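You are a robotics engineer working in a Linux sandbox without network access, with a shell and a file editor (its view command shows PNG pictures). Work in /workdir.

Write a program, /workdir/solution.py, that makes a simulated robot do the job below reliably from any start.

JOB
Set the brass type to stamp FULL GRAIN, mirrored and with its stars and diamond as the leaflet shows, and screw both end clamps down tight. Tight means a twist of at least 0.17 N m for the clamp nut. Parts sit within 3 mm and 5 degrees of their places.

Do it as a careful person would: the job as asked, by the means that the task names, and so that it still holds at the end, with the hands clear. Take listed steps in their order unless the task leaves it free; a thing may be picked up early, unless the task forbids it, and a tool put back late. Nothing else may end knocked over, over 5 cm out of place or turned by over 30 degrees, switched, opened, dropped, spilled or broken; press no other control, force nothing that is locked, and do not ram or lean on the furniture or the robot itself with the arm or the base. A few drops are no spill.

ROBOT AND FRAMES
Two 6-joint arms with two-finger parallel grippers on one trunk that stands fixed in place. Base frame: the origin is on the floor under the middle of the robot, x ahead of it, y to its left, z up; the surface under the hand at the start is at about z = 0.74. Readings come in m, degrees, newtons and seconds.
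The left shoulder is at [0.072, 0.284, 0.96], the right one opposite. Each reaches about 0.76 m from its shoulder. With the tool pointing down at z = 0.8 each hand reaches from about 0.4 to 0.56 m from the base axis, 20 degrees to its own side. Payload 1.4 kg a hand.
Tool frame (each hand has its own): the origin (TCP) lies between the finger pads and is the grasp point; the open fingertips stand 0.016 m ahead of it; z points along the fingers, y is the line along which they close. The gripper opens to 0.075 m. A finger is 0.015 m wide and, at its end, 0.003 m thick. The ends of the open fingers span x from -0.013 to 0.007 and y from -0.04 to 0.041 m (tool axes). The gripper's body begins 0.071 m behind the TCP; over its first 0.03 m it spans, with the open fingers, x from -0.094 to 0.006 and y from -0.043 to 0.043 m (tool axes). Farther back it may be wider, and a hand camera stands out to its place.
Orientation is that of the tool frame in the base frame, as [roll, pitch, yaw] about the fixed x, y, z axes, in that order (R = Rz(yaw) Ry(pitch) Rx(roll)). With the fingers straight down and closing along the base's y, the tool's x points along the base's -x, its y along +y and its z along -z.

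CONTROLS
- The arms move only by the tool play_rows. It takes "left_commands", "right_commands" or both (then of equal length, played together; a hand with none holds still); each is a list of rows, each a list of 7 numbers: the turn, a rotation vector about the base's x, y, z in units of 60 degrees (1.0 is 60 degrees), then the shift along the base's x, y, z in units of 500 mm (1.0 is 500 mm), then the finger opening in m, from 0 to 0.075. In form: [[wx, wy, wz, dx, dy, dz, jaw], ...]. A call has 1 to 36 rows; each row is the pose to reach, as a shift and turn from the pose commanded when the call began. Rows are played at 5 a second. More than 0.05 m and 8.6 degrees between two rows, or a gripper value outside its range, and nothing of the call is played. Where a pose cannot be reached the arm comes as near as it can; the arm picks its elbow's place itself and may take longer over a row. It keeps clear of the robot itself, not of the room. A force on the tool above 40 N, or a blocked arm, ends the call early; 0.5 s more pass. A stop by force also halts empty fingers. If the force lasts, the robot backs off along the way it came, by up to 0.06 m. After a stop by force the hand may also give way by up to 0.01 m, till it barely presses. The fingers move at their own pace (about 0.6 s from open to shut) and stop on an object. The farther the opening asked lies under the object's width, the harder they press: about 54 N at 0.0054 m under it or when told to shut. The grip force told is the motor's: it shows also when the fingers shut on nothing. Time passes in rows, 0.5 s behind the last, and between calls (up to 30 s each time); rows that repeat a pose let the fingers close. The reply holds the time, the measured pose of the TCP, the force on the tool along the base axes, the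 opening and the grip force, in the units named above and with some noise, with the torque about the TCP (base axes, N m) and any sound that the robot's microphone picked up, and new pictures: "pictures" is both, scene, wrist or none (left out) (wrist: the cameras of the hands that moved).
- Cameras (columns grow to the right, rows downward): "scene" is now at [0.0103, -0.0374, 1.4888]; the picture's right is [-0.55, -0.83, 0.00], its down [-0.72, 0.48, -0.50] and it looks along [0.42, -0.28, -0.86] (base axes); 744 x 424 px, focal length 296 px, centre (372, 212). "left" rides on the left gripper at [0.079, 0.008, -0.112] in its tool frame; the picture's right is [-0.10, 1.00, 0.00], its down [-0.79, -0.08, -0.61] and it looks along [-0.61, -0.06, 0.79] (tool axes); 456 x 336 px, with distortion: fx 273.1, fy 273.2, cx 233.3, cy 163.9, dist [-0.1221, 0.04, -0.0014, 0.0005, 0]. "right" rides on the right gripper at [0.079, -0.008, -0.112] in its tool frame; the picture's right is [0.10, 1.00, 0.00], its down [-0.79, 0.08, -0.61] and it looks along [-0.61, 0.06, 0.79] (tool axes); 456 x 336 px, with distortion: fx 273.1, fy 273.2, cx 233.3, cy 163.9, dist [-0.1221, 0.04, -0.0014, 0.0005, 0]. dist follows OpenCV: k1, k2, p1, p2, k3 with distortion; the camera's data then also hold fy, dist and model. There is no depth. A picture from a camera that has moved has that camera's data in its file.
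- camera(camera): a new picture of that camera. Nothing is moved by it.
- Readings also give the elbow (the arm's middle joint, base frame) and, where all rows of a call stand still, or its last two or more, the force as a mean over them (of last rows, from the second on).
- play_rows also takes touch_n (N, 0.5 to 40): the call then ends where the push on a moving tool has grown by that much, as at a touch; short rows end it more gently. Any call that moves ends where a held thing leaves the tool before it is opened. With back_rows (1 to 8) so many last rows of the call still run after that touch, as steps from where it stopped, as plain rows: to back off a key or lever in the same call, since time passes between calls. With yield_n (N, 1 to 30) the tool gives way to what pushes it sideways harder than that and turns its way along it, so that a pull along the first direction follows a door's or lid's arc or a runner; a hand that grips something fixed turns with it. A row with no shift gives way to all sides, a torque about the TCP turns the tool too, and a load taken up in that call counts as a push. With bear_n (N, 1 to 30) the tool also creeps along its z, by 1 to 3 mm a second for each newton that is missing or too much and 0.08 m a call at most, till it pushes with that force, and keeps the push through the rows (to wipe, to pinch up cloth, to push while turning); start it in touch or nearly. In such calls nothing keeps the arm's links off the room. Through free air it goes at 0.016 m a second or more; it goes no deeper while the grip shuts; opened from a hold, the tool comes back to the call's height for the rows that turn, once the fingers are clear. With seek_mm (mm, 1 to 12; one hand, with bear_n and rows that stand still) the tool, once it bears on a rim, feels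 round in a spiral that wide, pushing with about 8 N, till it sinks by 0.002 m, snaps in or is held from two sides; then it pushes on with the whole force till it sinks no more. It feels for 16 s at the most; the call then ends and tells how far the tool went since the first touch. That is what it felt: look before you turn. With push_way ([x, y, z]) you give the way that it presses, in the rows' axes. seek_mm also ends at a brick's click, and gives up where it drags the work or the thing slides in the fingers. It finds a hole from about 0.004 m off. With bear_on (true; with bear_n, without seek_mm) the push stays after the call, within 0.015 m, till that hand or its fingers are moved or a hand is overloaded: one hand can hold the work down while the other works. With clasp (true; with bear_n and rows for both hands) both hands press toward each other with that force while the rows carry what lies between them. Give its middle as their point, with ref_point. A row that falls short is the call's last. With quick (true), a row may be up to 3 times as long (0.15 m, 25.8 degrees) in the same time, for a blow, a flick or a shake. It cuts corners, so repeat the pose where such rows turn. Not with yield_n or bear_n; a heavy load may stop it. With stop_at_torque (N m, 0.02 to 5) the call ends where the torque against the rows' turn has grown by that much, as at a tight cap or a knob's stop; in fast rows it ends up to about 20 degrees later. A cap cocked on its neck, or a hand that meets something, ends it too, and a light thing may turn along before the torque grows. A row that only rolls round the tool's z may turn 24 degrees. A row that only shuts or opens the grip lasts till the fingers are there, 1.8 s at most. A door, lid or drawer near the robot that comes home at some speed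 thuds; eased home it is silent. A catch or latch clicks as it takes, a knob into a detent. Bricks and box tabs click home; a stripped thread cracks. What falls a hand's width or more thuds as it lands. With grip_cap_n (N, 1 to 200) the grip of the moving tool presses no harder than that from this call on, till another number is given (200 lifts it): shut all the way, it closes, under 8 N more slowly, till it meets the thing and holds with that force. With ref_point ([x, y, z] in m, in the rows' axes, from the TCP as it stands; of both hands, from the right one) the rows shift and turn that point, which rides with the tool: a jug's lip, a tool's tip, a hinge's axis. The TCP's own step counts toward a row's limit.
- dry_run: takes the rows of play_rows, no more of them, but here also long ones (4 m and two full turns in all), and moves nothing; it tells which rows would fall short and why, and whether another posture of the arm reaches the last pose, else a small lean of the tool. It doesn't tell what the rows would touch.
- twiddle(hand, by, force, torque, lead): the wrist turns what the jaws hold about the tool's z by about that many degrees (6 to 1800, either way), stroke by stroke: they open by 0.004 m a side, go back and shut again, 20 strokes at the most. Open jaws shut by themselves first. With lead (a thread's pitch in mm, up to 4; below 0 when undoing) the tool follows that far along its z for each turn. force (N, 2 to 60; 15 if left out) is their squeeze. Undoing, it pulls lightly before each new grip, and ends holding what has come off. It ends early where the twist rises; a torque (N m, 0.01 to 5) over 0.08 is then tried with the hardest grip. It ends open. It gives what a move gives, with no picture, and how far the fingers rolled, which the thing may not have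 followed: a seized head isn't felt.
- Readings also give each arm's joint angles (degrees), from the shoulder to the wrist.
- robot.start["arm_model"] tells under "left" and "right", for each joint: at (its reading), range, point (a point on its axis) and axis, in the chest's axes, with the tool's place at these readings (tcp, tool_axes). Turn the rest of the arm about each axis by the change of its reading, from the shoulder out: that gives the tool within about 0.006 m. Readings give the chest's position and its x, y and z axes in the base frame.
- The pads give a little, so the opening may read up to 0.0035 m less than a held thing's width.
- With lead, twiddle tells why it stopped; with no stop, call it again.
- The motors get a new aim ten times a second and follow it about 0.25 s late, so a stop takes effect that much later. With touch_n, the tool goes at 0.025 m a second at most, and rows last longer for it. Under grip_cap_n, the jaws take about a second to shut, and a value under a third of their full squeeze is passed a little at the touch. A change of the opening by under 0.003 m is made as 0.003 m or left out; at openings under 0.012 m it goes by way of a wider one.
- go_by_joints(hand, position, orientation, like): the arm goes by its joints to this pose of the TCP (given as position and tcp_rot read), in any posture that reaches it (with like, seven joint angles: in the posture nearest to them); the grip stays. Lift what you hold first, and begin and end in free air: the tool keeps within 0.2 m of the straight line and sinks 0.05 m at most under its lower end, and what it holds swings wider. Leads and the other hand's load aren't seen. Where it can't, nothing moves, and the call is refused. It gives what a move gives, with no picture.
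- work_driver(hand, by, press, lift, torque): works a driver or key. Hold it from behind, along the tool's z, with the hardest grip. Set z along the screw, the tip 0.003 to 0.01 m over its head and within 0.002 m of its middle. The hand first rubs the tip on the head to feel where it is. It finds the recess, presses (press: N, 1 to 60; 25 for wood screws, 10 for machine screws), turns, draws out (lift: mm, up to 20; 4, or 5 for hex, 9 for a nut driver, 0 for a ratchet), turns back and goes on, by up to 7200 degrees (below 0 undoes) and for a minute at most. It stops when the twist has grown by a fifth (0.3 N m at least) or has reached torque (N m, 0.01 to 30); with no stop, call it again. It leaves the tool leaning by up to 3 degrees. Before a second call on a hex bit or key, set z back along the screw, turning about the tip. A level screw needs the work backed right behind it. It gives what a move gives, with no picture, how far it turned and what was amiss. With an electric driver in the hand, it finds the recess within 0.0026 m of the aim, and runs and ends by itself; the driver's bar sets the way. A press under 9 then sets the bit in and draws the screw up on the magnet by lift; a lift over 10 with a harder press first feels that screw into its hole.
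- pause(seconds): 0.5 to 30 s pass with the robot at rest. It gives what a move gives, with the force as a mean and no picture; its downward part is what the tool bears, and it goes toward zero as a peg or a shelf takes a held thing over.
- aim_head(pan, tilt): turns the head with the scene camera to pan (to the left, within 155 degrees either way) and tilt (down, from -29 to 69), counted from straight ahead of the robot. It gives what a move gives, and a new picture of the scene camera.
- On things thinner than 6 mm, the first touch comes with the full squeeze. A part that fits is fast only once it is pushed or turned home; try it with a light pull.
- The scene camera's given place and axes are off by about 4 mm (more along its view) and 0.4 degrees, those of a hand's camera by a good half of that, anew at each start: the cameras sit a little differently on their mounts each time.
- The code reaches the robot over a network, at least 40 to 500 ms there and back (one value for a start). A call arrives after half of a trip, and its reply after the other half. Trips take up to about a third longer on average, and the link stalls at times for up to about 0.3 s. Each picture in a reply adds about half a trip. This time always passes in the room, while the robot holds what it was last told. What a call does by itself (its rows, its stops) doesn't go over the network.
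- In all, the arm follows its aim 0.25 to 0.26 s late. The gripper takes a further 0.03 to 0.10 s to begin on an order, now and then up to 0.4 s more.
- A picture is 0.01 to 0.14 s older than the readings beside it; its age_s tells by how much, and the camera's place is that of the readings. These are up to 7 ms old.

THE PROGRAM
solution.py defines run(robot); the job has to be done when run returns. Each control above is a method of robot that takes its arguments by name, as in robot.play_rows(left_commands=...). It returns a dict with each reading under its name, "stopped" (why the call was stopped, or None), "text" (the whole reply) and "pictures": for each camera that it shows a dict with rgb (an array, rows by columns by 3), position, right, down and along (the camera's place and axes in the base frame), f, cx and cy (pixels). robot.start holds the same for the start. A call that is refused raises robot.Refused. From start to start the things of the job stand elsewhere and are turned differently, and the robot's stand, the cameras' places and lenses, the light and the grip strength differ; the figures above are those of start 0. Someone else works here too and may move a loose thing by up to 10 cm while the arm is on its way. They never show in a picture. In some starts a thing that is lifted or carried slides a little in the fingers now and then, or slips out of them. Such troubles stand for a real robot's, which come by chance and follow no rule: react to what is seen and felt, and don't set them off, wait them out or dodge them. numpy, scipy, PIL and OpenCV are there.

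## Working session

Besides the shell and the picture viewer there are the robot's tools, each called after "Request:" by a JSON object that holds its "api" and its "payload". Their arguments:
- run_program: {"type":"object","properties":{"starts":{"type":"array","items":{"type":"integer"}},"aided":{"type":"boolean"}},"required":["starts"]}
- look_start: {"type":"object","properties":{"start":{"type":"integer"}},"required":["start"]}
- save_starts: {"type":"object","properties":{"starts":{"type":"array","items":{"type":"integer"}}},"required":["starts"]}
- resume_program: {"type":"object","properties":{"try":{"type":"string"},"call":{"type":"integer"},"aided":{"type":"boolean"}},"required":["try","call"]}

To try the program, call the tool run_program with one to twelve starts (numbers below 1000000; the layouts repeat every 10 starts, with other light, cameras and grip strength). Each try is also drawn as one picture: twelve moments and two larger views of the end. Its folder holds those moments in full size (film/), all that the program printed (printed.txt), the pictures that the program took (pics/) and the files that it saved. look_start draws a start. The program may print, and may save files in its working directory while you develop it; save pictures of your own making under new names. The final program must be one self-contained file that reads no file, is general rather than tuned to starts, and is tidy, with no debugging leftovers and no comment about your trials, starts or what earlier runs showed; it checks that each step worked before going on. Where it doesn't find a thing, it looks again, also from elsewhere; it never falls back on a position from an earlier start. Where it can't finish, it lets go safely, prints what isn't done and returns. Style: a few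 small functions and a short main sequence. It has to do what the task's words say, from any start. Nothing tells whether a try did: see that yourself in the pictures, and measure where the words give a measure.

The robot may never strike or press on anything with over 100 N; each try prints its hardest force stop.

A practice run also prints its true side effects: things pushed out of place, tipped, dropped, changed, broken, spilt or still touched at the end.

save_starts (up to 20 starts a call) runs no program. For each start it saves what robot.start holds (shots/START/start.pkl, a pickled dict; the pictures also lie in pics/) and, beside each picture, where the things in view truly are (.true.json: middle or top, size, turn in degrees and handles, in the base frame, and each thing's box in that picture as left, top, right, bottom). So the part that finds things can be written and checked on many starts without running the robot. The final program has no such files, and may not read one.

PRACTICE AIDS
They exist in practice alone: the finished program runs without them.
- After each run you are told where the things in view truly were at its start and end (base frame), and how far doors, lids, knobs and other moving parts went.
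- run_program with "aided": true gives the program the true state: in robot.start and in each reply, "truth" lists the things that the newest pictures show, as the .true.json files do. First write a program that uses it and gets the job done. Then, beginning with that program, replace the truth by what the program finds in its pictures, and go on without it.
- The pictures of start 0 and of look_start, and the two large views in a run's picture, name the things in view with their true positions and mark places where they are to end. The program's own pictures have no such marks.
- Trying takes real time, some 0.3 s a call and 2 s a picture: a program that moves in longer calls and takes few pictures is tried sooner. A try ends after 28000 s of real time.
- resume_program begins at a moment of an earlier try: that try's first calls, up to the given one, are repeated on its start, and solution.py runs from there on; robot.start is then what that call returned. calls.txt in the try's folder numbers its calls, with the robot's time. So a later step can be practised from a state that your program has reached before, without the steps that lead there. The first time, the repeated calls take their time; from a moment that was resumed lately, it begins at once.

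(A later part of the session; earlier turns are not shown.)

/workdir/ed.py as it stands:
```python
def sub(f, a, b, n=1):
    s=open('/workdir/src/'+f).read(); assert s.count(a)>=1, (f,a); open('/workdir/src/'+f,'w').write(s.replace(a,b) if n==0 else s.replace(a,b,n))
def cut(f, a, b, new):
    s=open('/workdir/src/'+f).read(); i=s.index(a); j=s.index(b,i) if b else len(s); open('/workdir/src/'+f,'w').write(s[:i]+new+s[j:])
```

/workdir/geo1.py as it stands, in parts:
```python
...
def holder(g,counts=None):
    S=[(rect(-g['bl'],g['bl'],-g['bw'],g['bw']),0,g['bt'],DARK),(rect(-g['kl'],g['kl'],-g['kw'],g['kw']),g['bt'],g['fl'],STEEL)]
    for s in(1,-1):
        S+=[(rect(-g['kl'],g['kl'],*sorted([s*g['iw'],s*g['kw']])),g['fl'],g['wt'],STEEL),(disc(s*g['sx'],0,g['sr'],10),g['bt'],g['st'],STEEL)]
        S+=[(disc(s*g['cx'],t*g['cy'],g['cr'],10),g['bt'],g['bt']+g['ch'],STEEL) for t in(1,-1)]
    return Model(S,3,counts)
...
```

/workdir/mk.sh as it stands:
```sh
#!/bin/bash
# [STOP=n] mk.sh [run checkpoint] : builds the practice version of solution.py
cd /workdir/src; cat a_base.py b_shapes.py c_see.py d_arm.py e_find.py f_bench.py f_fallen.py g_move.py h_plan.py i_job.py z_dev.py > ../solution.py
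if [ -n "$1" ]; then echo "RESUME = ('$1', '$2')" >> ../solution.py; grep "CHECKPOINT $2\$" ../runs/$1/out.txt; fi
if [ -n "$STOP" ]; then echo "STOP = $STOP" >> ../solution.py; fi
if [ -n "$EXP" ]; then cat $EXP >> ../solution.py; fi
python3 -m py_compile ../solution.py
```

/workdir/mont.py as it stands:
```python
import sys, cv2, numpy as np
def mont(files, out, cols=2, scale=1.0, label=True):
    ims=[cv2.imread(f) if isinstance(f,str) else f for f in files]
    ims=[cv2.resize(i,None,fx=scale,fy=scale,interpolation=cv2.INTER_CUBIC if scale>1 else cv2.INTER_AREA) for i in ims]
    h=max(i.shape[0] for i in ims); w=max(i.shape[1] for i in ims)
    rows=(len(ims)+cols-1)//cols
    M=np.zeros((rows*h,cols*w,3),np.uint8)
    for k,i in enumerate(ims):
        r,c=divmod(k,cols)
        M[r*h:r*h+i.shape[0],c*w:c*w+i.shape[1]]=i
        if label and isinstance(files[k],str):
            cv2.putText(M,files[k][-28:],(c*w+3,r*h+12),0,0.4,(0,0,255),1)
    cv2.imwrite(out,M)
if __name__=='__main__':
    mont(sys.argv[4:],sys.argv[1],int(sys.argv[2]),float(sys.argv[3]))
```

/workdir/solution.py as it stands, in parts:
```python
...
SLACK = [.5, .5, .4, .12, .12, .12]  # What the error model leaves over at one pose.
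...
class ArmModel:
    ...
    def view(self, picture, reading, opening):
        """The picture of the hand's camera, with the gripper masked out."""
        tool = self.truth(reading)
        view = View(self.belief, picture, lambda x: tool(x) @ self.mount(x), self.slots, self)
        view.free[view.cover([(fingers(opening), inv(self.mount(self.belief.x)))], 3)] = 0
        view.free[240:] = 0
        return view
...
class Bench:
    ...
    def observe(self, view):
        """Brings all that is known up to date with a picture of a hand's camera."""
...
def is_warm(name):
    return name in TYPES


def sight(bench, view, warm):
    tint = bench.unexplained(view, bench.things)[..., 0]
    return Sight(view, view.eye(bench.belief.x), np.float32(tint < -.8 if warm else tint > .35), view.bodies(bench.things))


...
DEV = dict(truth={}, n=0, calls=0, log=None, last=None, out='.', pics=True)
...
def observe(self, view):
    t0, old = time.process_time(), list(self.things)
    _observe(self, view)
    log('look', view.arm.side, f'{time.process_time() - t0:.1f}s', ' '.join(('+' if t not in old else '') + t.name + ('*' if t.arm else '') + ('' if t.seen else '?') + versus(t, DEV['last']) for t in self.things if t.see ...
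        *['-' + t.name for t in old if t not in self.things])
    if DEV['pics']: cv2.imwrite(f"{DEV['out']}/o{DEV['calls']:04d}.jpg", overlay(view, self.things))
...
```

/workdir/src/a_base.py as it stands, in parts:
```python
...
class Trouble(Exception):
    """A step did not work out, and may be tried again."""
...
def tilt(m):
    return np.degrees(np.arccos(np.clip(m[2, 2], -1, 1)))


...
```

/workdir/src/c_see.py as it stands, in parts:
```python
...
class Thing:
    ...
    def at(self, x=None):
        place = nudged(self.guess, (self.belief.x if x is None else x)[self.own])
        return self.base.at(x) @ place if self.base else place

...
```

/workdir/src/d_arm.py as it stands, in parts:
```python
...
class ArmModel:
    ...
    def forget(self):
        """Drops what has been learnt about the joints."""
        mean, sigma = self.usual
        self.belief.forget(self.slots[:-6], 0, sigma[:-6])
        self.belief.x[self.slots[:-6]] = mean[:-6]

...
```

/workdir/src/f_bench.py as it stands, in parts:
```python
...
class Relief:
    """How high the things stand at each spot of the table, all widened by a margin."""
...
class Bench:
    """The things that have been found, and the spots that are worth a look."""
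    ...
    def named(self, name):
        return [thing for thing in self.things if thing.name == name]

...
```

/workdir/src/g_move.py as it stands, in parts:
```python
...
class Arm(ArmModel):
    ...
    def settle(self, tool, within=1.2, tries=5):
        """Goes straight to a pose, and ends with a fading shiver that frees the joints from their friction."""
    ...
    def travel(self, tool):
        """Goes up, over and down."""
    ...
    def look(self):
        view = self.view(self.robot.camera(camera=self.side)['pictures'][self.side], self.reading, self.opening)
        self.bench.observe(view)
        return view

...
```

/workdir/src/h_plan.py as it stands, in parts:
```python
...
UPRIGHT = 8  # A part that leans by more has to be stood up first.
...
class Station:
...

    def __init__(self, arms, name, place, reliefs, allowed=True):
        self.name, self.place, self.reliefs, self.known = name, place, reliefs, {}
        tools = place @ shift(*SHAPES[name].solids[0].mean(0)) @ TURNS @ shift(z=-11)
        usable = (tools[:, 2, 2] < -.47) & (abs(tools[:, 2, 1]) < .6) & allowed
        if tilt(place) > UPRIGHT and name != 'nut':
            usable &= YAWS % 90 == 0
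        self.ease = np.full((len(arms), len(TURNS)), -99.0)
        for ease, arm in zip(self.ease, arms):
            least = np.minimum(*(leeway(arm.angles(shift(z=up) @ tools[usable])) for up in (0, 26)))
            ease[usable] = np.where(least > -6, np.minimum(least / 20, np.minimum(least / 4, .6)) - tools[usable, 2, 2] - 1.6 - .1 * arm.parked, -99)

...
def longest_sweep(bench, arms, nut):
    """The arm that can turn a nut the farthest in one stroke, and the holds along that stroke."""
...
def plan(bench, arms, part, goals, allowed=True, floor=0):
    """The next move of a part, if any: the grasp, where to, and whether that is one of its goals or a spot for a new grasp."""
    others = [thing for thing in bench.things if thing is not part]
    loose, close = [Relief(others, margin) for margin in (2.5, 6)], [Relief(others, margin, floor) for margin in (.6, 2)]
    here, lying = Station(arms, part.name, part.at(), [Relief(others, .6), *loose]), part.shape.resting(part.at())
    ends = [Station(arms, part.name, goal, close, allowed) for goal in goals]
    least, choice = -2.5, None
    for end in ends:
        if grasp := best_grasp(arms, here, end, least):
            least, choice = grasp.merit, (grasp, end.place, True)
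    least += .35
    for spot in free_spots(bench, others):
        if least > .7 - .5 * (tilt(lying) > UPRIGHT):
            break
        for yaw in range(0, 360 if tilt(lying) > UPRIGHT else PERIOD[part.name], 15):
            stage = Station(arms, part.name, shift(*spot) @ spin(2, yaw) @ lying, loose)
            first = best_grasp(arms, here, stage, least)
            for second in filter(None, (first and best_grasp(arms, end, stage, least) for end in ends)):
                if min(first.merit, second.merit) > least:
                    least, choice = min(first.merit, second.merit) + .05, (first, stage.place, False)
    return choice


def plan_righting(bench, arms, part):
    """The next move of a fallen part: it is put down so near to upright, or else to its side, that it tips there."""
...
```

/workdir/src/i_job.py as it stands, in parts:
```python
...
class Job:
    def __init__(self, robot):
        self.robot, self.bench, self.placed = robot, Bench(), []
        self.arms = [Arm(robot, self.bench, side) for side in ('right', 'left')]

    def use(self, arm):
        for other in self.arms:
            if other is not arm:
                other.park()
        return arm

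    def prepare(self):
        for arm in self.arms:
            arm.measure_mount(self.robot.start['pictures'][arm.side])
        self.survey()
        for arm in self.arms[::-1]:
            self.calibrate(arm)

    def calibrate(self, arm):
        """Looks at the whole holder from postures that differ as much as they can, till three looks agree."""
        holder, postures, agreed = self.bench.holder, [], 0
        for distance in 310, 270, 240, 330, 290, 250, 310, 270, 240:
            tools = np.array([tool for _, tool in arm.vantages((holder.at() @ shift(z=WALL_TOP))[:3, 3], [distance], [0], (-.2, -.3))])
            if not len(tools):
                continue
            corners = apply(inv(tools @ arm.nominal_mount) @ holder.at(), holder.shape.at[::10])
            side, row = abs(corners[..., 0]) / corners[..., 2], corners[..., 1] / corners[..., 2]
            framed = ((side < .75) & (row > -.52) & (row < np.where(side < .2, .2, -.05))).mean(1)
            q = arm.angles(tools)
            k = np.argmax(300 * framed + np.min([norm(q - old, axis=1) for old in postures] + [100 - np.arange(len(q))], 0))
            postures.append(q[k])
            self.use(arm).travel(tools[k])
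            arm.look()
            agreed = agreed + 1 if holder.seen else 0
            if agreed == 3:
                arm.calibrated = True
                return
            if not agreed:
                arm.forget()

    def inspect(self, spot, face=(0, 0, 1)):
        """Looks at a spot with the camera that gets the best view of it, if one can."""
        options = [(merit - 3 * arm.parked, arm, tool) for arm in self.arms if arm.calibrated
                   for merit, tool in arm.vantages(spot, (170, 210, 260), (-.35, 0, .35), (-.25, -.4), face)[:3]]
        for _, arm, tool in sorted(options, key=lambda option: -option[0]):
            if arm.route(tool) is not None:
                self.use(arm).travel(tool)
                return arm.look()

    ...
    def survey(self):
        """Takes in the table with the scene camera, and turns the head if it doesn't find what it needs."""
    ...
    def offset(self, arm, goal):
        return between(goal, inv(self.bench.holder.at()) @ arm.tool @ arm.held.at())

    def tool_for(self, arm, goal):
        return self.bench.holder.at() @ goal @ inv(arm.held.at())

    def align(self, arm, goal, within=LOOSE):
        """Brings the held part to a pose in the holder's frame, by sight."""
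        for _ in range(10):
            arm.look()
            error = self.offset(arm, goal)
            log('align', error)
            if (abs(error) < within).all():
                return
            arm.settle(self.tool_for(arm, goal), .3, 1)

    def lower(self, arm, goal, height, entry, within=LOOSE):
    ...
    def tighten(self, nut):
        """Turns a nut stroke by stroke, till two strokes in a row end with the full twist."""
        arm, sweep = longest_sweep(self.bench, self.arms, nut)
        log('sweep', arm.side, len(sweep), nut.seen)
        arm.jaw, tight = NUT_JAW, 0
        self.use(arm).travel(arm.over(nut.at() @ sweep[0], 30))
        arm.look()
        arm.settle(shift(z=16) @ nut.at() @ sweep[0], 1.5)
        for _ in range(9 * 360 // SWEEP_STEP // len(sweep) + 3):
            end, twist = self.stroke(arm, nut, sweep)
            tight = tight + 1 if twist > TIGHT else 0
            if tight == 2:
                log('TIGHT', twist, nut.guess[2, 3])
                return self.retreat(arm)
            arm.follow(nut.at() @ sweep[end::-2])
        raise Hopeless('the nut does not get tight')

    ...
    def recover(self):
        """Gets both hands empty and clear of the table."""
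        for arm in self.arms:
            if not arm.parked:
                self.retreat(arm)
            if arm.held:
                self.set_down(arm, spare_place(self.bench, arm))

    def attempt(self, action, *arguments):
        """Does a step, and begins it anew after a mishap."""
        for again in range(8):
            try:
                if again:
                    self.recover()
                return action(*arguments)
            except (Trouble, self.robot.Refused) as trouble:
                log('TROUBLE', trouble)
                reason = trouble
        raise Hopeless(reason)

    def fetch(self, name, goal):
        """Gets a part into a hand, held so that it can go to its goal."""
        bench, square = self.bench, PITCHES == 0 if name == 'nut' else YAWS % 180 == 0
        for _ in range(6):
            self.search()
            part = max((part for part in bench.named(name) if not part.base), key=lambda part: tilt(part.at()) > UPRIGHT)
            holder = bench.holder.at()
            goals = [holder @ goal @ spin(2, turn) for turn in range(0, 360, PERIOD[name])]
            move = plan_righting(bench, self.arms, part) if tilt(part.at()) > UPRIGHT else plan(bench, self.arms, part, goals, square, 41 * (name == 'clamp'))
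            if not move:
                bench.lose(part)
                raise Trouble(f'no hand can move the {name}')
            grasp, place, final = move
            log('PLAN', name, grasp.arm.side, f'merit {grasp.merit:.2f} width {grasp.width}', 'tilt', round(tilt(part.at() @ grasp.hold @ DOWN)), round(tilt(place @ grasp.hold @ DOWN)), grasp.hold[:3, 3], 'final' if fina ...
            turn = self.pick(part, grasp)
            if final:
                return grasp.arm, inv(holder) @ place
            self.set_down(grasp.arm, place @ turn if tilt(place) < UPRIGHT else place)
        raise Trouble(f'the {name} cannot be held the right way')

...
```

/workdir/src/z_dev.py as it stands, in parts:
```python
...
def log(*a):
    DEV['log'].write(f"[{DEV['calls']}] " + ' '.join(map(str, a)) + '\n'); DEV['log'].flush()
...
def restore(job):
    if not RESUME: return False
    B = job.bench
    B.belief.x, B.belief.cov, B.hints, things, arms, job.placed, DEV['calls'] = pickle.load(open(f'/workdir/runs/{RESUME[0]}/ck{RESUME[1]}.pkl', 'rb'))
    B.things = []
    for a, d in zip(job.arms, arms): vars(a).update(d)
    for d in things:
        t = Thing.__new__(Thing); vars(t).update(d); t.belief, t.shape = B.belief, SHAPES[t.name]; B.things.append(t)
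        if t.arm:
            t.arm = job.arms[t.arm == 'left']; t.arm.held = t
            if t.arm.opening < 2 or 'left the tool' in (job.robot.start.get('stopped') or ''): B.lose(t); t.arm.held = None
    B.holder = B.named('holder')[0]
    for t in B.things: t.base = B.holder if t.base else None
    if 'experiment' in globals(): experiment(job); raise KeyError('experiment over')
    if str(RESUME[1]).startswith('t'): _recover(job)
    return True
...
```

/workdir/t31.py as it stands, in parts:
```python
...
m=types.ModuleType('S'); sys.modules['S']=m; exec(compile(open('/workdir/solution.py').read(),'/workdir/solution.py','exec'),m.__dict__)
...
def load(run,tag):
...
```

```bash
cd /workdir && cat ov.sh lg.sh t18.py t37.py t31.py t28.py; ls runs | tail -30; for r in runs/04* runs/038* runs/039*; do echo $r $(grep -B1 'align' $r/out.txt | grep look | grep -c 'holder?') $(grep -c align $r/out.txt); done
```

```text
#!/bin/bash
# ov.sh run : short overview
for d in /workdir/runs/$1*; do echo "== $d"; grep -h 'TROUBLE\|FALLEN\|slid \|HOPELESS\|FINISHED\|TIGHT\|Error\|placed False\|STOPPED' $d/out.txt | grep -v 'torque\|twist' | cut -c1-${2:-130} | head -${3:-25}; done
#!/bin/bash
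# lg.sh run [from-pattern] : the log without routine looks
awk "/${2:-PLAN}/{p=1} p" /workdir/runs/$1*/out.txt | grep -v 'look [a-z]* [0-9.]*s *\(holder\)\?\( \?[a-zA-Z]*\*\)\? *$' | grep -v 'changed by as much' | cut -c1-${3:-170}
from t16 import *
from multiprocessing import Pool
cv2.setNumThreads(1)
def one(s):
    B,arms=world(s); H=B.holder.at(); o=[]; T0=time.time(); u=77.5
    jobs=[]
    for n in TEXT: w=TYPES[n][0]; jobs.append((n,H@shift(u-w/2,0,FLOOR))); u-=w
    jobs+=[('clamp',H@spin(2,a)@shift(STUD-HOLE,0,BASE_TOP+SLIDE)) for a in(0,180)]+[('nut',H@spin(2,a)@shift(STUD,0,BASE_TOP+FOOT)) for a in(0,180)]
    done=[]
    for n,G in jobs:
        t=[x for x in B.named(n) if x not in done][0]; txt=n+':'
        for k in range(3 if n in('clamp','nut') or ALL else 0):
            m=plan(B,arms,t,[G@spin(2,a) for a in range(0,360,PERIOD[n])],PITCHES==0 if n=='nut' else YAWS%180==0,41*(n=='clamp'))
            if not m: txt+='FAIL'; break
            g,P,fin=m
            sk=(heading(g.hold@DOWN@spin(2,90))+45)%90-45
            txt+=f"{g.arm.side[0]}{tilt0(P@g.hold)}"+(f"s{sk:.0f}" if abs(sk)>1 and n!='nut' else '')+f"({g.merit:.1f})"; t.put(P,[0]*6)
            if fin: break
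        t.put(G@shift(z=-SLIDE*(n=='clamp')),[0]*6); done.append(t)
        if n=='nut': a,sw=longest_sweep(B,arms,t); txt+=f' {a.side[0]}{len(sw)}@{round(tilt(sw[0]@DOWN))}'
        if txt[-1]!=':': o.append(txt)
    return f'{s} {time.time()-T0:.0f}s '+' '.join(o)
ALL=len(sys.argv)>1
if __name__=='__main__':
    for r in Pool(2).imap(one,range(10)): print(r,flush=True)
from t16 import *
from multiprocessing import Pool
cv2.setNumThreads(1)
def one(s):
    B,arms=world(s); o=[]; rng=np.random.default_rng(s); x0=B.belief.x.copy()
    for t in B.things[5:]:
        others=[x for x in B.things if x is not t]; loose=[Relief(others,k) for k in (.6,2.5,6)]; ms=[]
        for k in range(30):
            B.belief.x=x0.copy()
            for a in arms: B.belief.x[a.slots[:-6]]+=rng.normal(size=len(a.slots)-6)*a.usual[1][:-6]*.8*(k>0)
            st=Station(arms,t.name,t.at(),loose); g=best_grasp(arms,st,st,-2.5)
            ms.append((round(g.merit,1),round(tilt(t.at()@g.hold@DOWN))) if g else None)
            if k==0 and g and g.merit>.95: break
        if len(ms)>1 and (None in ms or min(ms)[0]<.5): o.append(f"  {t.name}{np.int32(t.at()[:2,3])}: "+' '.join(f'{m[0]}/{m[1]}' if m else 'NONE' for m in ms))
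    return f'{s}\n'+'\n'.join(o)
if __name__=='__main__':
    for r in Pool(2).imap(one,range(10)): print(r,flush=True)
# load a checkpoint offline
import sys,pickle,types,numpy as np
m=types.ModuleType('S'); sys.modules['S']=m; exec(compile(open('/workdir/solution.py').read(),'/workdir/solution.py','exec'),m.__dict__)
globals().update({k:v for k,v in vars(m).items() if k[0]!='_'})
def load(run,tag):
    calls=pickle.load(open(f'/workdir/runs/{run}/calls.pkl','rb'))
    n=pickle.load(open(f'/workdir/runs/{run}/ck{tag}.pkl','rb'))[-1]
    first=int(open(f'/workdir/runs/{run}/out.txt').readline().split(']')[0][1:]); off=0 if len(calls)>n and 'CHECKPOINT 0' in open(f'/workdir/runs/{run}/out.txt').read() else first
    k=n-off
    while 'left_position' not in calls[k][2]: k-=1
    class R: start=calls[k][2]; Refused=RuntimeError
    m.DEV['log']=sys.stdout; m.RESUME=(run,tag); m._recover=lambda job:None
    job=Job(R); restore(job); return job,calls
import sys,pickle,os,types,numpy as np,cv2
from mont import mont
m=types.ModuleType('S'); sys.modules['S']=m; exec(compile(open('/workdir/solution.py').read(),'/workdir/solution.py','exec'),m.__dict__)
m.DEV['out']='/workdir/rp'
fp=m.fallen_pose; ims=[]; cases=[]
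def f(sights,name,spot):
    r=fp(sights,name,spot); mid=m.apply(r[1],m.SHAPES[name].middle)
    T=[t for t in m.DEV['last'] if t.get('tilt',0)>20 and m.tname(t['name'])==name]
    for v,eye,tin,b in sights:
        u=v.pixels(m.apply(m.inv(eye),mid[None]))[0]
        im=(np.clip(cv2.getRectSubPix(v.colour,(70,70),tuple(u))*.9,0,1)[...,::-1]**(1/2.2)*255).astype(np.uint8)
        ims.append(cv2.resize(im,None,fx=3,fy=3,interpolation=cv2.INTER_CUBIC))
    while len(ims)%5: ims.append(ims[-1]*0)
    for v,*_ in sights: v.eye=v.arm=v.belief=None
    cases.append(([(v,e,t,[(next((n for n,x in m.SHAPES.items() if x is s)),p) for s,p in b]) for v,e,t,b in sights],name,spot,T))
    return r
m.fallen_pose=f
try: m.run(None,pickle.load(open(f'/workdir/runs/{sys.argv[1]}/calls.pkl','rb')))
except SystemExit: pass
mont(ims,'v/a.png',5)
pickle.dump(cases,open(f'ds/fallen_{sys.argv[1]}.pkl','wb'))
019_start1
020_start1
021_start1
022_start1
023_start1
024_start1
025_start5
026_start5
027_start5
028_start5
029_start5
030_start5
031_start0
031_start1
031_start2
032_start0
033_start0
034_start2
034_start3
035_start2
036_start2
037_start3
038_start24
038_start25
038_start26
038_start28
040_start33
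040_start34
040_start35
040_start38
runs/040_start33 0 26
runs/040_start34 0 32
runs/040_start35 44 89
runs/040_start38 2 31
runs/038_start24 0 0
runs/038_start25 0 15
runs/038_start26 0 50
runs/038_start28 0 7
runs/039* 0grep: runs/039*/out.txt: No such file or directory
grep: runs/039*/out.txt: No such file or directory
```

```bash
cd /workdir && cat > /tmp/e.py <<'E'
from ed import *
sub('h_plan.py','def __init__(self, arms, name, place, reliefs, allowed=True):','def __init__(self, arms, name, place, reliefs, rise, allowed=True):')
sub('h_plan.py','for up in (0, 26)))','for up in (0, rise)))')
sub('h_plan.py','[Relief(others, .6), *loose]), part','[Relief(others, .6), *loose], 20), part')
sub('h_plan.py','goal, close, allowed)','goal, close, 45, allowed)')
sub('h_plan.py','@ lying, loose)','@ lying, loose, 35)')
sub('i_job.py','''        for _ in range(10):
            arm.look()
            error = self.offset(arm, goal)
            log('align', error)
            if (abs(error) < within).all():
                return
            arm.settle(self.tool_for(arm, goal), .3, 1)
''','''        for leniency in np.maximum(1, np.linspace(-.2, 1.8, 11)):
            arm.look()
            error = self.offset(arm, goal)
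            log('align', error)
            if self.bench.holder.seen and (abs(error) / leniency < within).all():
                return
            arm.settle(self.tool_for(arm, goal), .3, 1)
        raise Trouble(f'the {arm.held.name} cannot be brought over its place')
''')
sub('i_job.py','''        """Does a step, and begins it anew after a mishap."""
        for again in range(8):
            try:
                if again:
                    self.recover()
''','''        """Does a step, and begins it anew after a mishap; after several, the arms are measured anew."""
        for again in range(9):
            try:
                if again:
                    self.recover()
                for arm in self.arms:
                    if arm.calibrated and again in (4, 7):
                        arm.forget()
                        self.calibrate(arm)
''')
sub('i_job.py','''        holder, postures, agreed = self.bench.holder, [], 0
''','''        holder, postures, agreed, arm.calibrated = self.bench.holder, [], 0, False
''')
E
python3 /tmp/e.py; sed -i 's/Station(arms,t.name,t.at(),loose)/Station(arms,t.name,t.at(),loose,20)/' t37.py; ./mk.sh; cat t16.py | head -40; nproc; timeout 550 python3 t18.py all
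```

```text
from dev import *
import json,glob,time,sys
S=load('a_base','b_shapes','c_see','d_arm','e_find','f_bench','g_move','h_plan'); globals().update({k:v for k,v in vars(S).items() if k[0]!='_'})
def tname(n): return {'end clamp': 'clamp', 'clamp nut': 'nut', 'star type': 'star', 'diamond type': 'diamond'}.get(n, n[7].upper() if n.startswith('letter') else n)
HP={0:(430,-308,-135),1:(468,29,-90),2:(471,-19,-90),3:(521,33,-90),4:(396,-272,-135),5:(470,29,-90),6:(472,34,-90),7:(480,34,-90),8:(472,35,-90),9:(480,32,-90)}
BD={0:(245,30,0),4:(258,10,2),7:(287,50,0)}
LF={0:(17,240,-1),1:(0,232,4),2:(18,239,-3),3:(-43,254,.6),4:(-68,234,3),5:(65,214,7.6),6:(6,217,-1.5),7:(26,219,1),8:(7,245,-1.4),9:(87,227,2)}
def world(s):
    B=Bench(); H=shift(*HP[s][:2],740)@spin(2,HP[s][2]); add=lambda n,P:B.things.append(Thing(B.belief,n,P,[0]*6))
    add('holder',H); B.holder=B.things[-1]; add('surroundings',H)
    for n,p in(('board',BD.get(s,(245,30,0))),('leaflet',LF[s])): add(n,H@shift(*p[:2])@spin(2,p[2])@spin(0,58*(n=='leaflet')))
    T={}
    for r in pickle.load(open(f'runs/008_start{s}/log.pkl','rb')):
        for t in r.get('truth') or (): T[t['name'],tuple(t['centre'])]=t
    for t in T.values():
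        if t['foot_top_z'][0]<.745 and tname(t['name']) in SHAPES: add(tname(t['name']),shift(t['centre'][0]*1000,t['centre'][1]*1000,740)@spin(2,t['yaw']))
    class R: start=pickle.load(open(f'shots/{s}/start.pkl','rb'))
    return B,[Arm(R,B,h) for h in('right','left')]
def tilt0(T): return round(np.degrees(np.arctan2(-T[2,0],-T[2,2])))
if __name__=='__main__':
  for s in range(10):
    B,arms=world(s); t0=time.time(); o=[]
    for t in B.things[5:]:
        others=[x for x in B.things if x is not t]
        g=best(grasps(arms,t.name,[(t.at(),(Relief(others,2.5),Relief(others,6)))]))
        if g.merit<1.35: o.append(f"{t.name}{np.int32(t.at()[:2,3])}:{g.merit:.2f}"+(f"/{g.arm.side[0]}{tilt(t.at()@g.hold)}" if g.arm else ''))
    print(s,len(B.things)-5,f'{time.time()-t0:.0f}s',*o)
2
0 17s star:r0(1.0) F:r0(1.1)r-4(1.0) U:r0(1.1)r-4(1.0) L:r8(0.9) L:r0(1.0) diamond:r12(0.5) G:r0(1.0) R:r0(1.0) A:r0(1.1)r-4(1.0) I:r12(0.3) N:r0(1.0) star:r8(0.9) clamp:r12(1.1)r-4(0.4) clamp:r24(0.8)r0(0.7) nut:r20(1.0)r0(1.1) r30@0 nut:r0(1.1) r30@0
1 24s star:l24(0.9) F:l24(0.8)r4(0.9) U:r8(1.0) L:r12(0.8) L:r24(1.0)r16(0.7) diamond:r20(0.9)r16(0.4) G:r0(1.1)l12(0.9) R:l-12(0.5) A:l8(1.0) I:l16(0.1) N:r32(0.5) star:r16(0.9)l12(0.7) clamp:l24(0.2) clamp:r40(0.4)l-8(0.4) nut:l0(1.1)r0(1.1) r30@0 nut:r28(1.0)l0(1.1) l29@0
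2 23s star:l40(0.7) F:l32(0.5) U:r32(0.5)l28(0.7) L:r16(1.1)r4(1.0) L:r32(0.9)r4(1.0) diamond:r8(0.5) G:r16(1.0)r12(1.0) R:l12(1.0) A:r20(1.0)l12(1.0) I:r20(0.1) N:l24(0.7) star:r24(0.5) clamp:l0(1.1)r-8(0.4) clamp:l0(0.0) nut:l0(1.1)r0(1.1) r29@0 nut:l0(1.1) l30@0
3 23s star:l40(0.7) F:r28(0.5) U:r28(0.7) L:r36(0.4) L:r40(0.2) diamond:r0(1.1)l24(0.2) G:l24(0.7) R:r24(1.0)l20(0.8) A:r40(0.8)l16(0.8) I:r36(0.4)l-12(0.2) N:r48s45(-0.1)l12(0.9) star:r44s30(-0.1)l0(0.7) clamp:l-8(1.1)r24(0.4) clamp:l24(0.4) nut:r0(0.7) r28@14 nut:l0(1.1) l28@14
4 8s star:r0(1.0) F:r0(1.1)r0(1.0) U:r0(1.1)r0(1.0) L:r0(1.1)r0(1.0) L:r0(1.0) diamond:r0(0.6) G:r0(1.0) R:r0(1.0) A:r0(1.0) I:r-12(0.4) N:r0(1.0) star:r-16(0.4) clamp:r36(0.9)r-4(0.4) clamp:r0(0.7) nut:r0(1.1) r30@0 nut:r0(1.1) r30@0
5 23s star:r48s30(0.2)r4(1.0) F:r24(1.0)r4(0.9) U:l0(1.1)r8(1.0) L:r0(1.1)r12(0.8) L:r16(0.7) diamond:r16(0.3) G:r28(0.7) R:r40s45(0.3)l-16(0.5) A:l8(1.0) I:r28(-0.0) N:r32(0.5) star:r24(0.7)l12(0.7) clamp:l0(1.1)r24(0.4) clamp:l28(1.0)l-8(0.4) nut:r0(1.1) r30@0 nut:l0(1.1) l29@0
6 22s star:l36(0.2) F:r28(1.0)r8(0.9) U:r24(1.0)r12(0.9) L:l16(1.1)r16(0.7) L:r16(0.7) diamond:l24(0.3) G:l12(0.9) R:r36(0.9)l8(1.0) A:r4(0.7)l8(1.0) I:r44(-0.4)l16(0.1) N:r0(1.1)l12(0.9) star:r36(0.4) clamp:r36(0.2) clamp:r36(0.9)l-8(0.5) nut:r0(1.1) r30@0 nut:l0(1.1) l30@0
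7 16s star:r28(0.9) F:r40(0.8)r12(0.8) U:r12(0.8) L:l32(0.9)r16(0.7) L:r20(0.6) diamond:l24(0.3) G:r20(1.0)l12(0.9) R:l8(1.0) A:r0(1.1)l8(1.0) I:l20(0.1) N:l12(0.9) star:l20(0.6) clamp:l24(0.0) clamp:l28(0.3) nut:r0(1.1) r30@0 nut:l0(1.1) l30@0
8 19s star:r36s-45(0.3)r8(1.0) F:r8(0.9) U:r20(1.0)r12(0.9) L:l0(1.1)r16(0.7) L:r48(-0.3)l20(0.6) diamond:r20(0.2) G:r28(1.0)l12(0.9) R:r0(1.1)l8(1.0) A:r40(0.8)l8(1.0) I:r28(-0.2) N:r32(0.5) star:l12(0.7) clamp:l24(0.2) clamp:l20(1.0)l-8(0.5) nut:l32(0.9)r0(1.1) r30@0 nut:l0(1.1) l30@0
9 15s star:r28(1.0)r8(1.0) F:r12(0.8) U:r28(0.5) L:l20(0.6) L:r20(0.6) diamond:l28(0.0) G:r36(0.5) R:r28(1.0)l8(1.0) A:l8(1.0) I:r0s-30(0.6)l16(0.1) N:r36(0.5) star:r36(0.4) clamp:l0(1.1)r24(0.4) clamp:l-8(0.5) nut:l20(1.0)r0(1.1) r30@0 nut:l0(1.1) l30@0
```

```bash
cd /workdir && cat > /tmp/e.py <<'E'
from ed import *
sub('i_job.py','''                for arm in self.arms:
                    if arm.calibrated and again in (4, 7):
                        arm.forget()
                        self.calibrate(arm)
''','''                if again in (4, 7) and self.bench.holder:
                    self.calibrate_arms()
''')
sub('i_job.py','''        self.survey()
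        for arm in self.arms[::-1]:
            self.calibrate(arm)
''','''        self.survey()
        self.calibrate_arms()

    def calibrate_arms(self):
        self.able = [arm for arm in self.arms[::-1] if self.calibrate(arm)][::-1]
        if not self.able:
            raise Trouble('no hand camera makes out the holder')
''')
sub('i_job.py','''            if agreed == 3:
                arm.calibrated = True
                return
            if not agreed:
                arm.forget()
''','''            if agreed == 3:
                arm.calibrated = True
                return True
''')
sub('i_job.py','''            self.use(arm).travel(tools[k])
            arm.look()
''','''            self.use(arm).travel(tools[k])
            if not agreed:
                arm.forget()
            arm.look()
''')
sub('i_job.py','for arm in self.arms if arm.calibrated\n','for arm in self.able\n')
sub('i_job.py','longest_sweep(self.bench, self.arms, nut)','longest_sweep(self.bench, self.able, nut)')
sub('i_job.py','plan_righting(bench, self.arms, part) if tilt(part.at()) > UPRIGHT else plan(bench, self.arms,','plan_righting(bench, self.able, part) if tilt(part.at()) > UPRIGHT else plan(bench, self.able,')
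sub('i_job.py','self.robot, self.bench, self.placed = robot, Bench(), []','self.robot, self.bench, self.able, self.placed = robot, Bench(), [], []')
sub('z_dev.py',"    B.holder = B.named('holder')[0]\n","    B.holder = B.named('holder')[0]; job.able = [a for a in job.arms if a.calibrated]\n")
E
python3 /tmp/e.py; ./mk.sh; timeout 550 python3 t37.py | cut -c1-260; ./lg.sh 040_start33 'CHECKPOINT 12' 200 | head -70
```

```text
0

1
  clamp[625 -45]: 0.8/40 0.8/40 0.8/40 0.8/40 0.3/44 0.6/40 0.8/40 0.8/40 0.8/40 0.8/40 0.4/40 0.5/40 0.8/40 0.8/40 0.8/40 0.8/40 0.8/40 0.3/44 0.7/40 0.8/40 0.7/40 0.8/40 0.8/40 0.8/40 0.8/40 0.6/40 0.8/40 0.7/40 0.7/40 0.5/40
2

3
  A[ 694 -236]: 0.8/40 0.9/36 0.8/40 0.9/36 0.8/40 0.8/40 0.8/40 0.8/40 0.8/40 0.8/40 0.8/40 0.8/40 0.8/40 0.8/40 0.8/40 0.8/40 0.8/40 0.8/40 0.8/40 0.8/40 0.8/40 0.8/40 0.8/40 0.8/40 0.4/40 0.8/40 0.8/40 0.8/40 0.8/40 0.8/40
  N[695 -74]: -0.4/48 -0.6/48 -1.9/48 -0.5/48 -0.5/48 -0.4/48 -0.7/48 -0.4/48 -0.4/48 -0.4/48 -0.7/48 -0.3/44 -0.5/48 -0.7/48 -1.0/48 -0.4/48 -0.5/48 -0.5/48 -0.4/48 -0.4/48 -0.5/48 -0.4/48 -0.4/48 -0.8/48 -0.7/48 -0.8/48 -0.4/48 -0.4/48 -0.7/48 -0.7/48
  star[646  -3]: -0.4/44 -0.2/40 -0.6/44 -0.3/52 -0.6/48 -0.4/44 -0.6/44 -0.2/52 0.1/52 -0.4/44 -0.5/44 -0.5/44 -0.6/44 -0.2/52 -0.4/44 0.0/40 -0.4/44 -0.3/40 -0.3/52 -0.4/44 -0.4/44 -0.0/40 -0.3/40 -0.5/44 -0.5/44 -0.4/44 -0.3/40 -0.2/52 -0.4/44 -0.3/52
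4

5
  star[ 730 -314]: 0.2/48 0.2/48 0.2/48 0.1/52 0.2/48 0.1/52 0.2/48 0.2/48 0.1/52 0.1/52 0.2/44 0.2/48 0.2/48 0.1/52 0.2/48 0.2/48 0.1/52 0.1/52 0.2/48 0.1/52 0.2/48 0.2/48 0.2/48 0.2/48 0.1/52 0.2/48 0.1/52 0.1/52 0.1/52 0.2/48
  R[619   3]: 0.3/40 0.3/40 0.3/40 0.3/40 0.5/36 0.5/36 0.3/40 0.3/40 0.3/40 0.5/36 0.3/40 0.5/36 0.3/40 0.5/36 0.3/40 0.4/36 0.3/40 0.3/40 0.3/40 0.3/40 0.3/40 0.5/36 0.3/40 0.5/36 0.3/36 0.4/36 0.3/40 0.3/40 0.3/40 0.3/40
6
  star[617  22]: 0.3/36 0.5/36 0.3/36 0.4/36 0.5/36 0.2/44 0.7/36 0.3/36 0.3/36 0.4/36 0.3/36 0.3/40 0.3/36 0.3/36 0.3/40 0.5/36 0.3/36 0.5/36 0.3/36 0.3/40 0.5/36 0.5/36 0.3/36 0.3/36 0.8/36 0.4/36 0.4/36 0.6/36 0.3/40 0.7/36
  I[ 720 -214]: -0.6/52 -0.5/44 -0.4/44 -0.6/52 -0.4/44 -0.5/44 -0.7/52 -0.7/52 -0.4/44 -0.8/52 -0.7/52 -0.7/52 -0.8/52 -0.8/52 -0.9/52 -0.6/52 -0.7/52 -0.5/52 -0.4/40 -0.9/44 -0.4/44 -1.1/52 -0.6/44 -0.4/44 -0.4/44 -0.4/44 -0.4/48 -0.6/52 -0.7/52 -0.6/52
7

8
  star[644 -81]: 0.3/36 0.3/36 0.3/36 0.4/36 0.4/36 0.4/36 0.3/36 0.4/40 0.4/36 0.3/36 0.3/36 0.4/36 0.4/36 0.4/40 0.4/40 0.3/36 0.4/36 0.3/36 0.3/36 0.4/40 0.4/36 0.3/36 0.5/40 0.5/40 0.2/40 0.4/36 0.5/40 0.3/36 0.4/36 0.3/36
  L[ 730 -244]: -0.3/48 0.2/48 -0.3/48 -2.4/52 -1.8/48 0.0/48 -0.9/48 -0.2/48 -2.3/52 -0.2/48 -0.2/48 -0.9/48 -2.3/52 0.1/48 -0.1/48 -1.4/48 -0.1/48 -0.3/48 -0.4/48 -0.3/48 -0.3/48 -2.3/52 0.1/48 -0.5/48 -0.3/48 0.1/48 -0.3/48 -0.6/48 -2.3/52 -0.2/48
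  A[ 670 -124]: 0.8/40 0.4/40 0.8/40 0.8/40 0.7/40 0.8/40 0.8/40 0.8/40 0.8/40 0.8/40 0.8/40 0.8/40 0.9/36 0.8/40 0.8/40 0.8/40 0.8/40 0.8/40 0.8/40 0.8/40 0.8/40 0.8/40 0.6/40 0.4/40 0.8/40 0.6/40 0.8/40 0.8/40 0.8/40 0.8/40
9

[502] CHECKPOINT 12
[502] PLAN clamp right merit 0.11 width 22 tilt 36 36 [-12.5   -0.    39.56] final
[513] grip error [-0.29  0.97  0.08  0.01 -0.01  0.07] opening 21.3 22 0
[515] look right 0.5s holder clamp*(6.4,1.7,-0.5,y-0,t1/0)
[515] in hand True [-2.64  0.35 -0.96  0.29  0.48  0.41]
[519] look right 1.2s holder clamp*(4.5,0.1,-0.6,y-0,t0/1)
[521] look right 1.3s holder clamp*(4.8,0.1,-0.8,y-0,t0/1) -nut
[521] align [ 0.12 -0.13  3.5  -0.31 -0.02  0.19]
[522] look right 0.7s holder clamp*(4.8,0.0,-0.7,y-0,t1/1)
[522] align [ 7.28 -0.23  3.54 -0.49 -0.11  0.23]
[524] look right 0.8s holder I?(5.8,0.2,-0.0,y1,t1/0) clamp*(5.1,0.7,0.0,y-0,t0/1) N?(6.0,0.3,-0.2,y-1,t0/0)
[524] align [ 1.61 -0.86 -1.72 -0.27 -0.03  0.12]
[526] look right 0.7s holder clamp*(4.6,0.2,0.1,y-0,t0/1)
[526] align [-0.    1.79  2.35  0.23  0.    0.02]
[528] look right 0.7s holder clamp*(5.3,0.4,-0.7,y-0,t0/1)
[528] align [-0.1  -0.69  0.59 -0.23 -0.05  0.07]
[529] down [-0.57 -0.23 -8.95  0.07  0.3  -0.06] [0.7, -1.5, 3.0]
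[532] placed True [-0.    0.01 -1.09  0.14 -0.47 -0.11]
[532] CHECKPOINT 13
[545] look left 1.3s holder +nut(5.9,0.5,-0.0,y5,t0/0)
[545] PLAN clamp left merit 0.56 width 21 tilt 0 0 [-23.   -0.   25.5] [  25.   -100.     -0.35    0.02   -0.05   90.42]
[552] grip error [-0.52 -0.35  0.83 -0.16  0.04  0.19] opening 21.0 21 0
[554] look left 0.3s clamp*(7.3,2.6,1.0,y-1,t3/0)
[554] in hand True [ 0.19 -0.04 -0.07 -2.39  0.7   1.93]
[555]   STOPPED play_rows stopped in row 1 (left hand): the held thing left the tool; the commanded pose is now the measured one
[555] TROUBLE the part slipped out of the fingers
[555] CHECKPOINT t555
[568] FALLEN clamp 0.23552217 [471.7  329.07 747.41] [ 0.32 -0.56  0.76] -170.1110592814342
[581] FALLEN clamp 0.3304598 [471.89 332.41 748.57] [-0.09 -0.86  0.49] -168.038326551221
[591] FALLEN clamp 0.6068855 [471.64 334.17 752.92] [-0.02 -0.99  0.17] -164.24439147734986
[596] look right 0.7s holder clamp?(4.9,-0.3,-0.9,y-1,t1/0)
[599] look right 0.4s holder star?(5.6,-0.3,0.0,y-0,t1/0) clamp?(4.9,-0.3,-0.8,y-1,t1/0)
[601] look right 0.6s holder clamp?(4.8,-0.3,-0.9,y-1,t1/0)
[810] HOPELESS clamp not found
[810] CHECKPOINT t810
```

```bash
cd /workdir && sed -i 's/ARG//' t28.py; cat t29.py; ls runs/040_start33/o05[5-9]*.jpg | tr '\n' ' '; python3 mont.py v/a.png 3 0.6 $(ls runs/040_start33/o055[3-9].jpg runs/040_start33/o056*.jpg runs/040_start33/o058[3-9].jpg runs/040_start33/o059[01].jpg | head -12)
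```

```text
import sys,pickle,os,types,numpy as np,cv2,glob,time
m=types.ModuleType('S'); sys.modules['S']=m; exec(compile(open('/workdir/solution.py').read(),'/workdir/solution.py','exec'),m.__dict__)
ag=m.agreement; L=[]
def f(s,sh,p): r=ag(s,sh,p); L.append((round(r,1),p[2,:3].round(1),p[:3,2].round(1))); return r
m.agreement=f
for fn in sorted(glob.glob('ds/fallen_*.pkl')):
  for sights,name,spot,T in pickle.load(open(fn,'rb')):
    sights=[m.Sight(v,e,t,[(m.SHAPES[n],p) for n,p in b]) for v,e,t,b in sights]; L.clear(); t0=time.time()
    c,p=m.fallen_pose(sights,name,spot)
    print(name,round(c,2),p[2,:3],T and (T[0]['centre'],T[0]['tilt']),f'{time.time()-t0:.0f}s')
    for l in sorted(L,key=lambda l:-l[0])[:8:2]: print('    ',*l)
runs/040_start33/o0551.jpg runs/040_start33/o0554.jpg runs/040_start33/o0558.jpg runs/040_start33/o0560.jpg runs/040_start33/o0562.jpg runs/040_start33/o0564.jpg runs/040_start33/o0566.jpg runs/040_start33/o0568.jpg runs/040_start33/o0573.jpg runs/040_start33/o0575.jpg runs/040_start33/o0577.jpg runs/040_start33/o0579.jpg runs/040_start33/o0581.jpg runs/040_start33/o0583.jpg runs/040_start33/o0585.jpg runs/040_start33/o0587.jpg runs/040_start33/o0589.jpg runs/040_start33/o0591.jpg runs/040_start33/o0594.jpg runs/040_start33/o0596.jpg runs/040_start33/o0599.jpg 
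```

View /workdir/v/a.png

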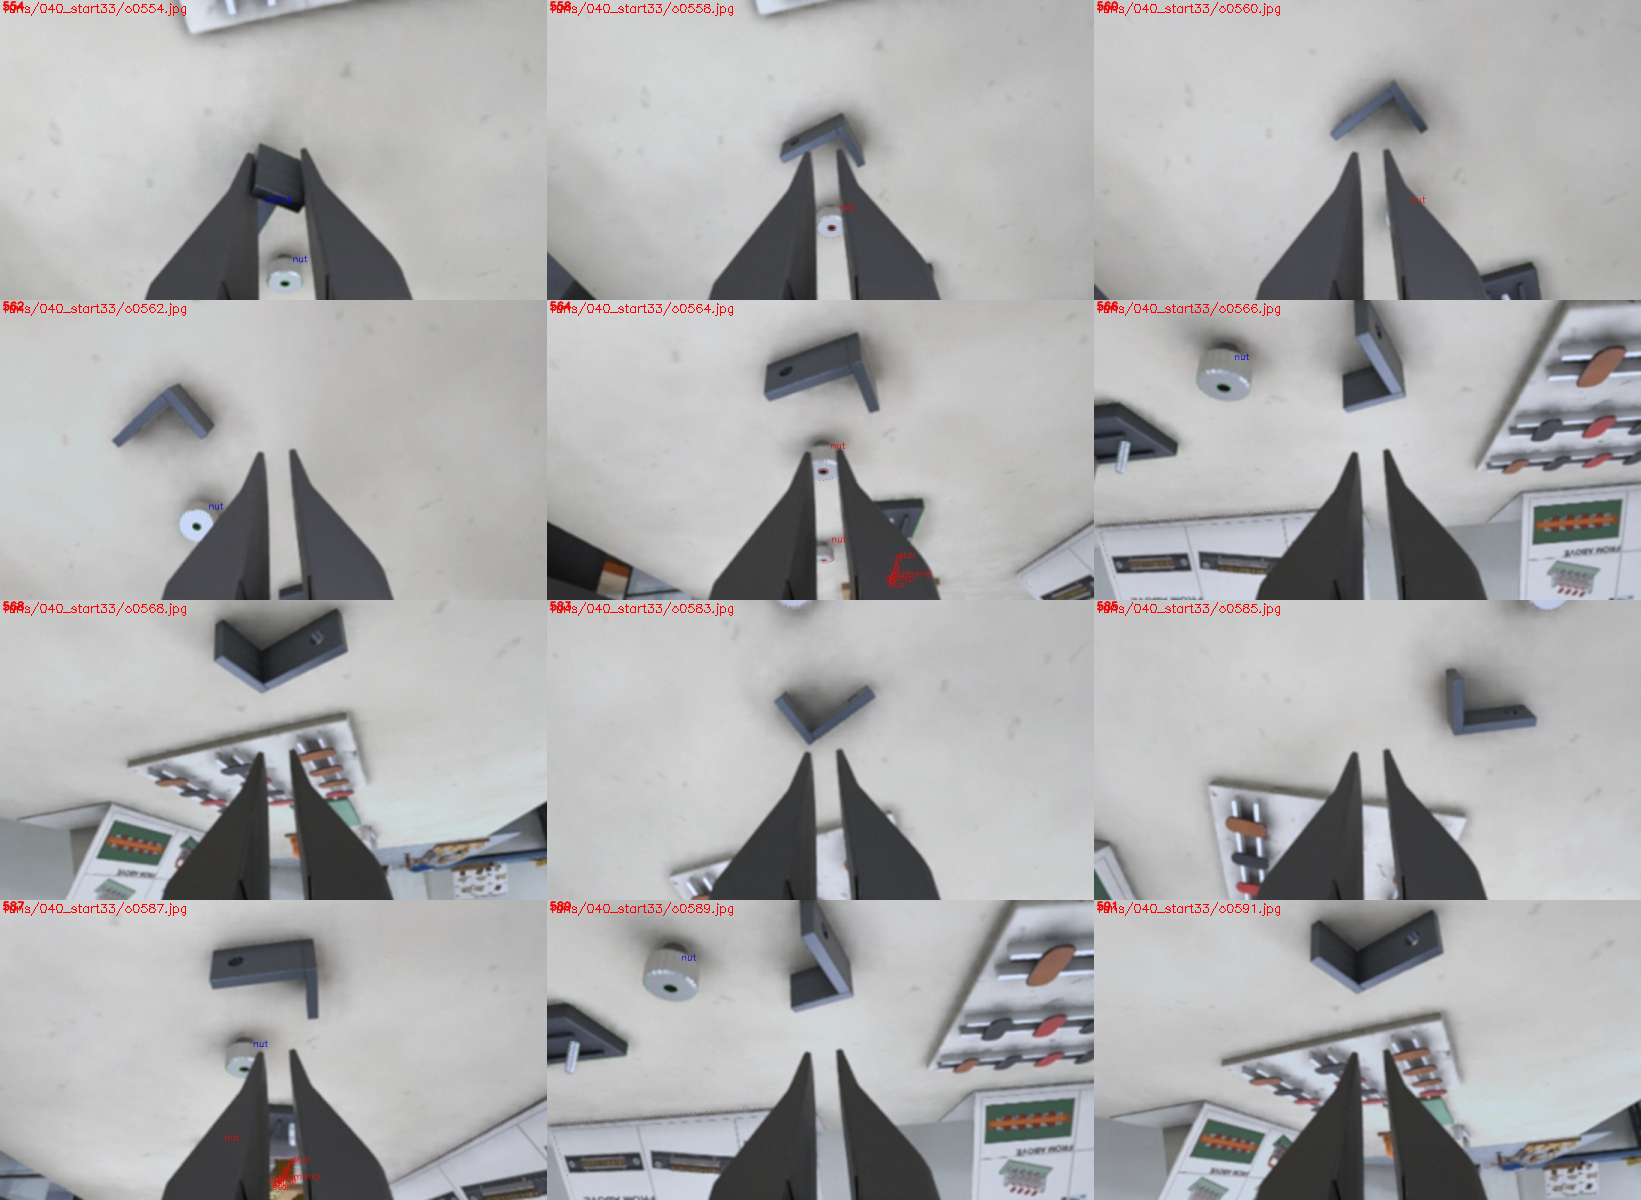

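```bash
cd /workdir && cat runs/040_start33/solution.py 2>/dev/null | wc -l; ls runs/040_start33 | grep -v '^o0' | tr '\n' ' '; ls ds; cat > t40.py <<'E'
# sights of an examine, offline:  t40.py run tag name call...
import sys
from t31 import *
from mont import mont
def sights_at(run,tag,name,ks):
    job,calls=load(run,tag); B=job.bench; out=[]
    m.DEV['pics']=False; m.DEV['log']=open('/dev/null','w')
    for t in list(B.things):
        if t.arm: B.things.remove(t)
    for k in ks:
        side=calls[k][1]['camera']; arm=job.arms[side=='left']; j=k
        while 'left_position' not in calls[j][2] : j-=1
        arm.reply=calls[j][2]; B.belief.forget(arm.slack_slots,0,SLACK)
        v=arm.view(calls[k][2]['pictures'][side],arm.reading,arm.opening); B.observe(v)
        out.append(sight(B,v,is_warm(name)))
    return B,out
if __name__=='__main__':
    B,S=sights_at(sys.argv[1],sys.argv[2],sys.argv[3],map(int,sys.argv[4:]))
    ims=[]
    for v,eye,tin,b in S:
        im=(np.clip(v.colour*.8,0,1)[...,::-1]**(1/2.2)*255).astype(np.uint8)[:240].copy()
        ims+=[im,np.dstack([np.uint8(tin[:240]*255),np.uint8(np.clip(v.features[:240,:,0],0,1)*255),np.uint8((v.colour[:240,:,1]<.3)*255)])]
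    mont(ims,'v/a.png',4)
E
python3 t40.py 040_start33 t555 clamp 560 562 564 566 568 583
```

```text
1692
calls.pkl calls.txt ck0.pkl ck1.pkl ck10.pkl ck11.pkl ck12.pkl ck13.pkl ck2.pkl ck3.pkl ck4.pkl ck5.pkl ck6.pkl ck7.pkl ck8.pkl ck9.pkl ckt555.pkl ckt810.pkl film film.png out.txt pics printed.txt solution.py 012_start0.pkl
012_start3.pkl
013_start3.pkl
013_start4.pkl
013_start6.pkl
fallen_033_start0.pkl
```

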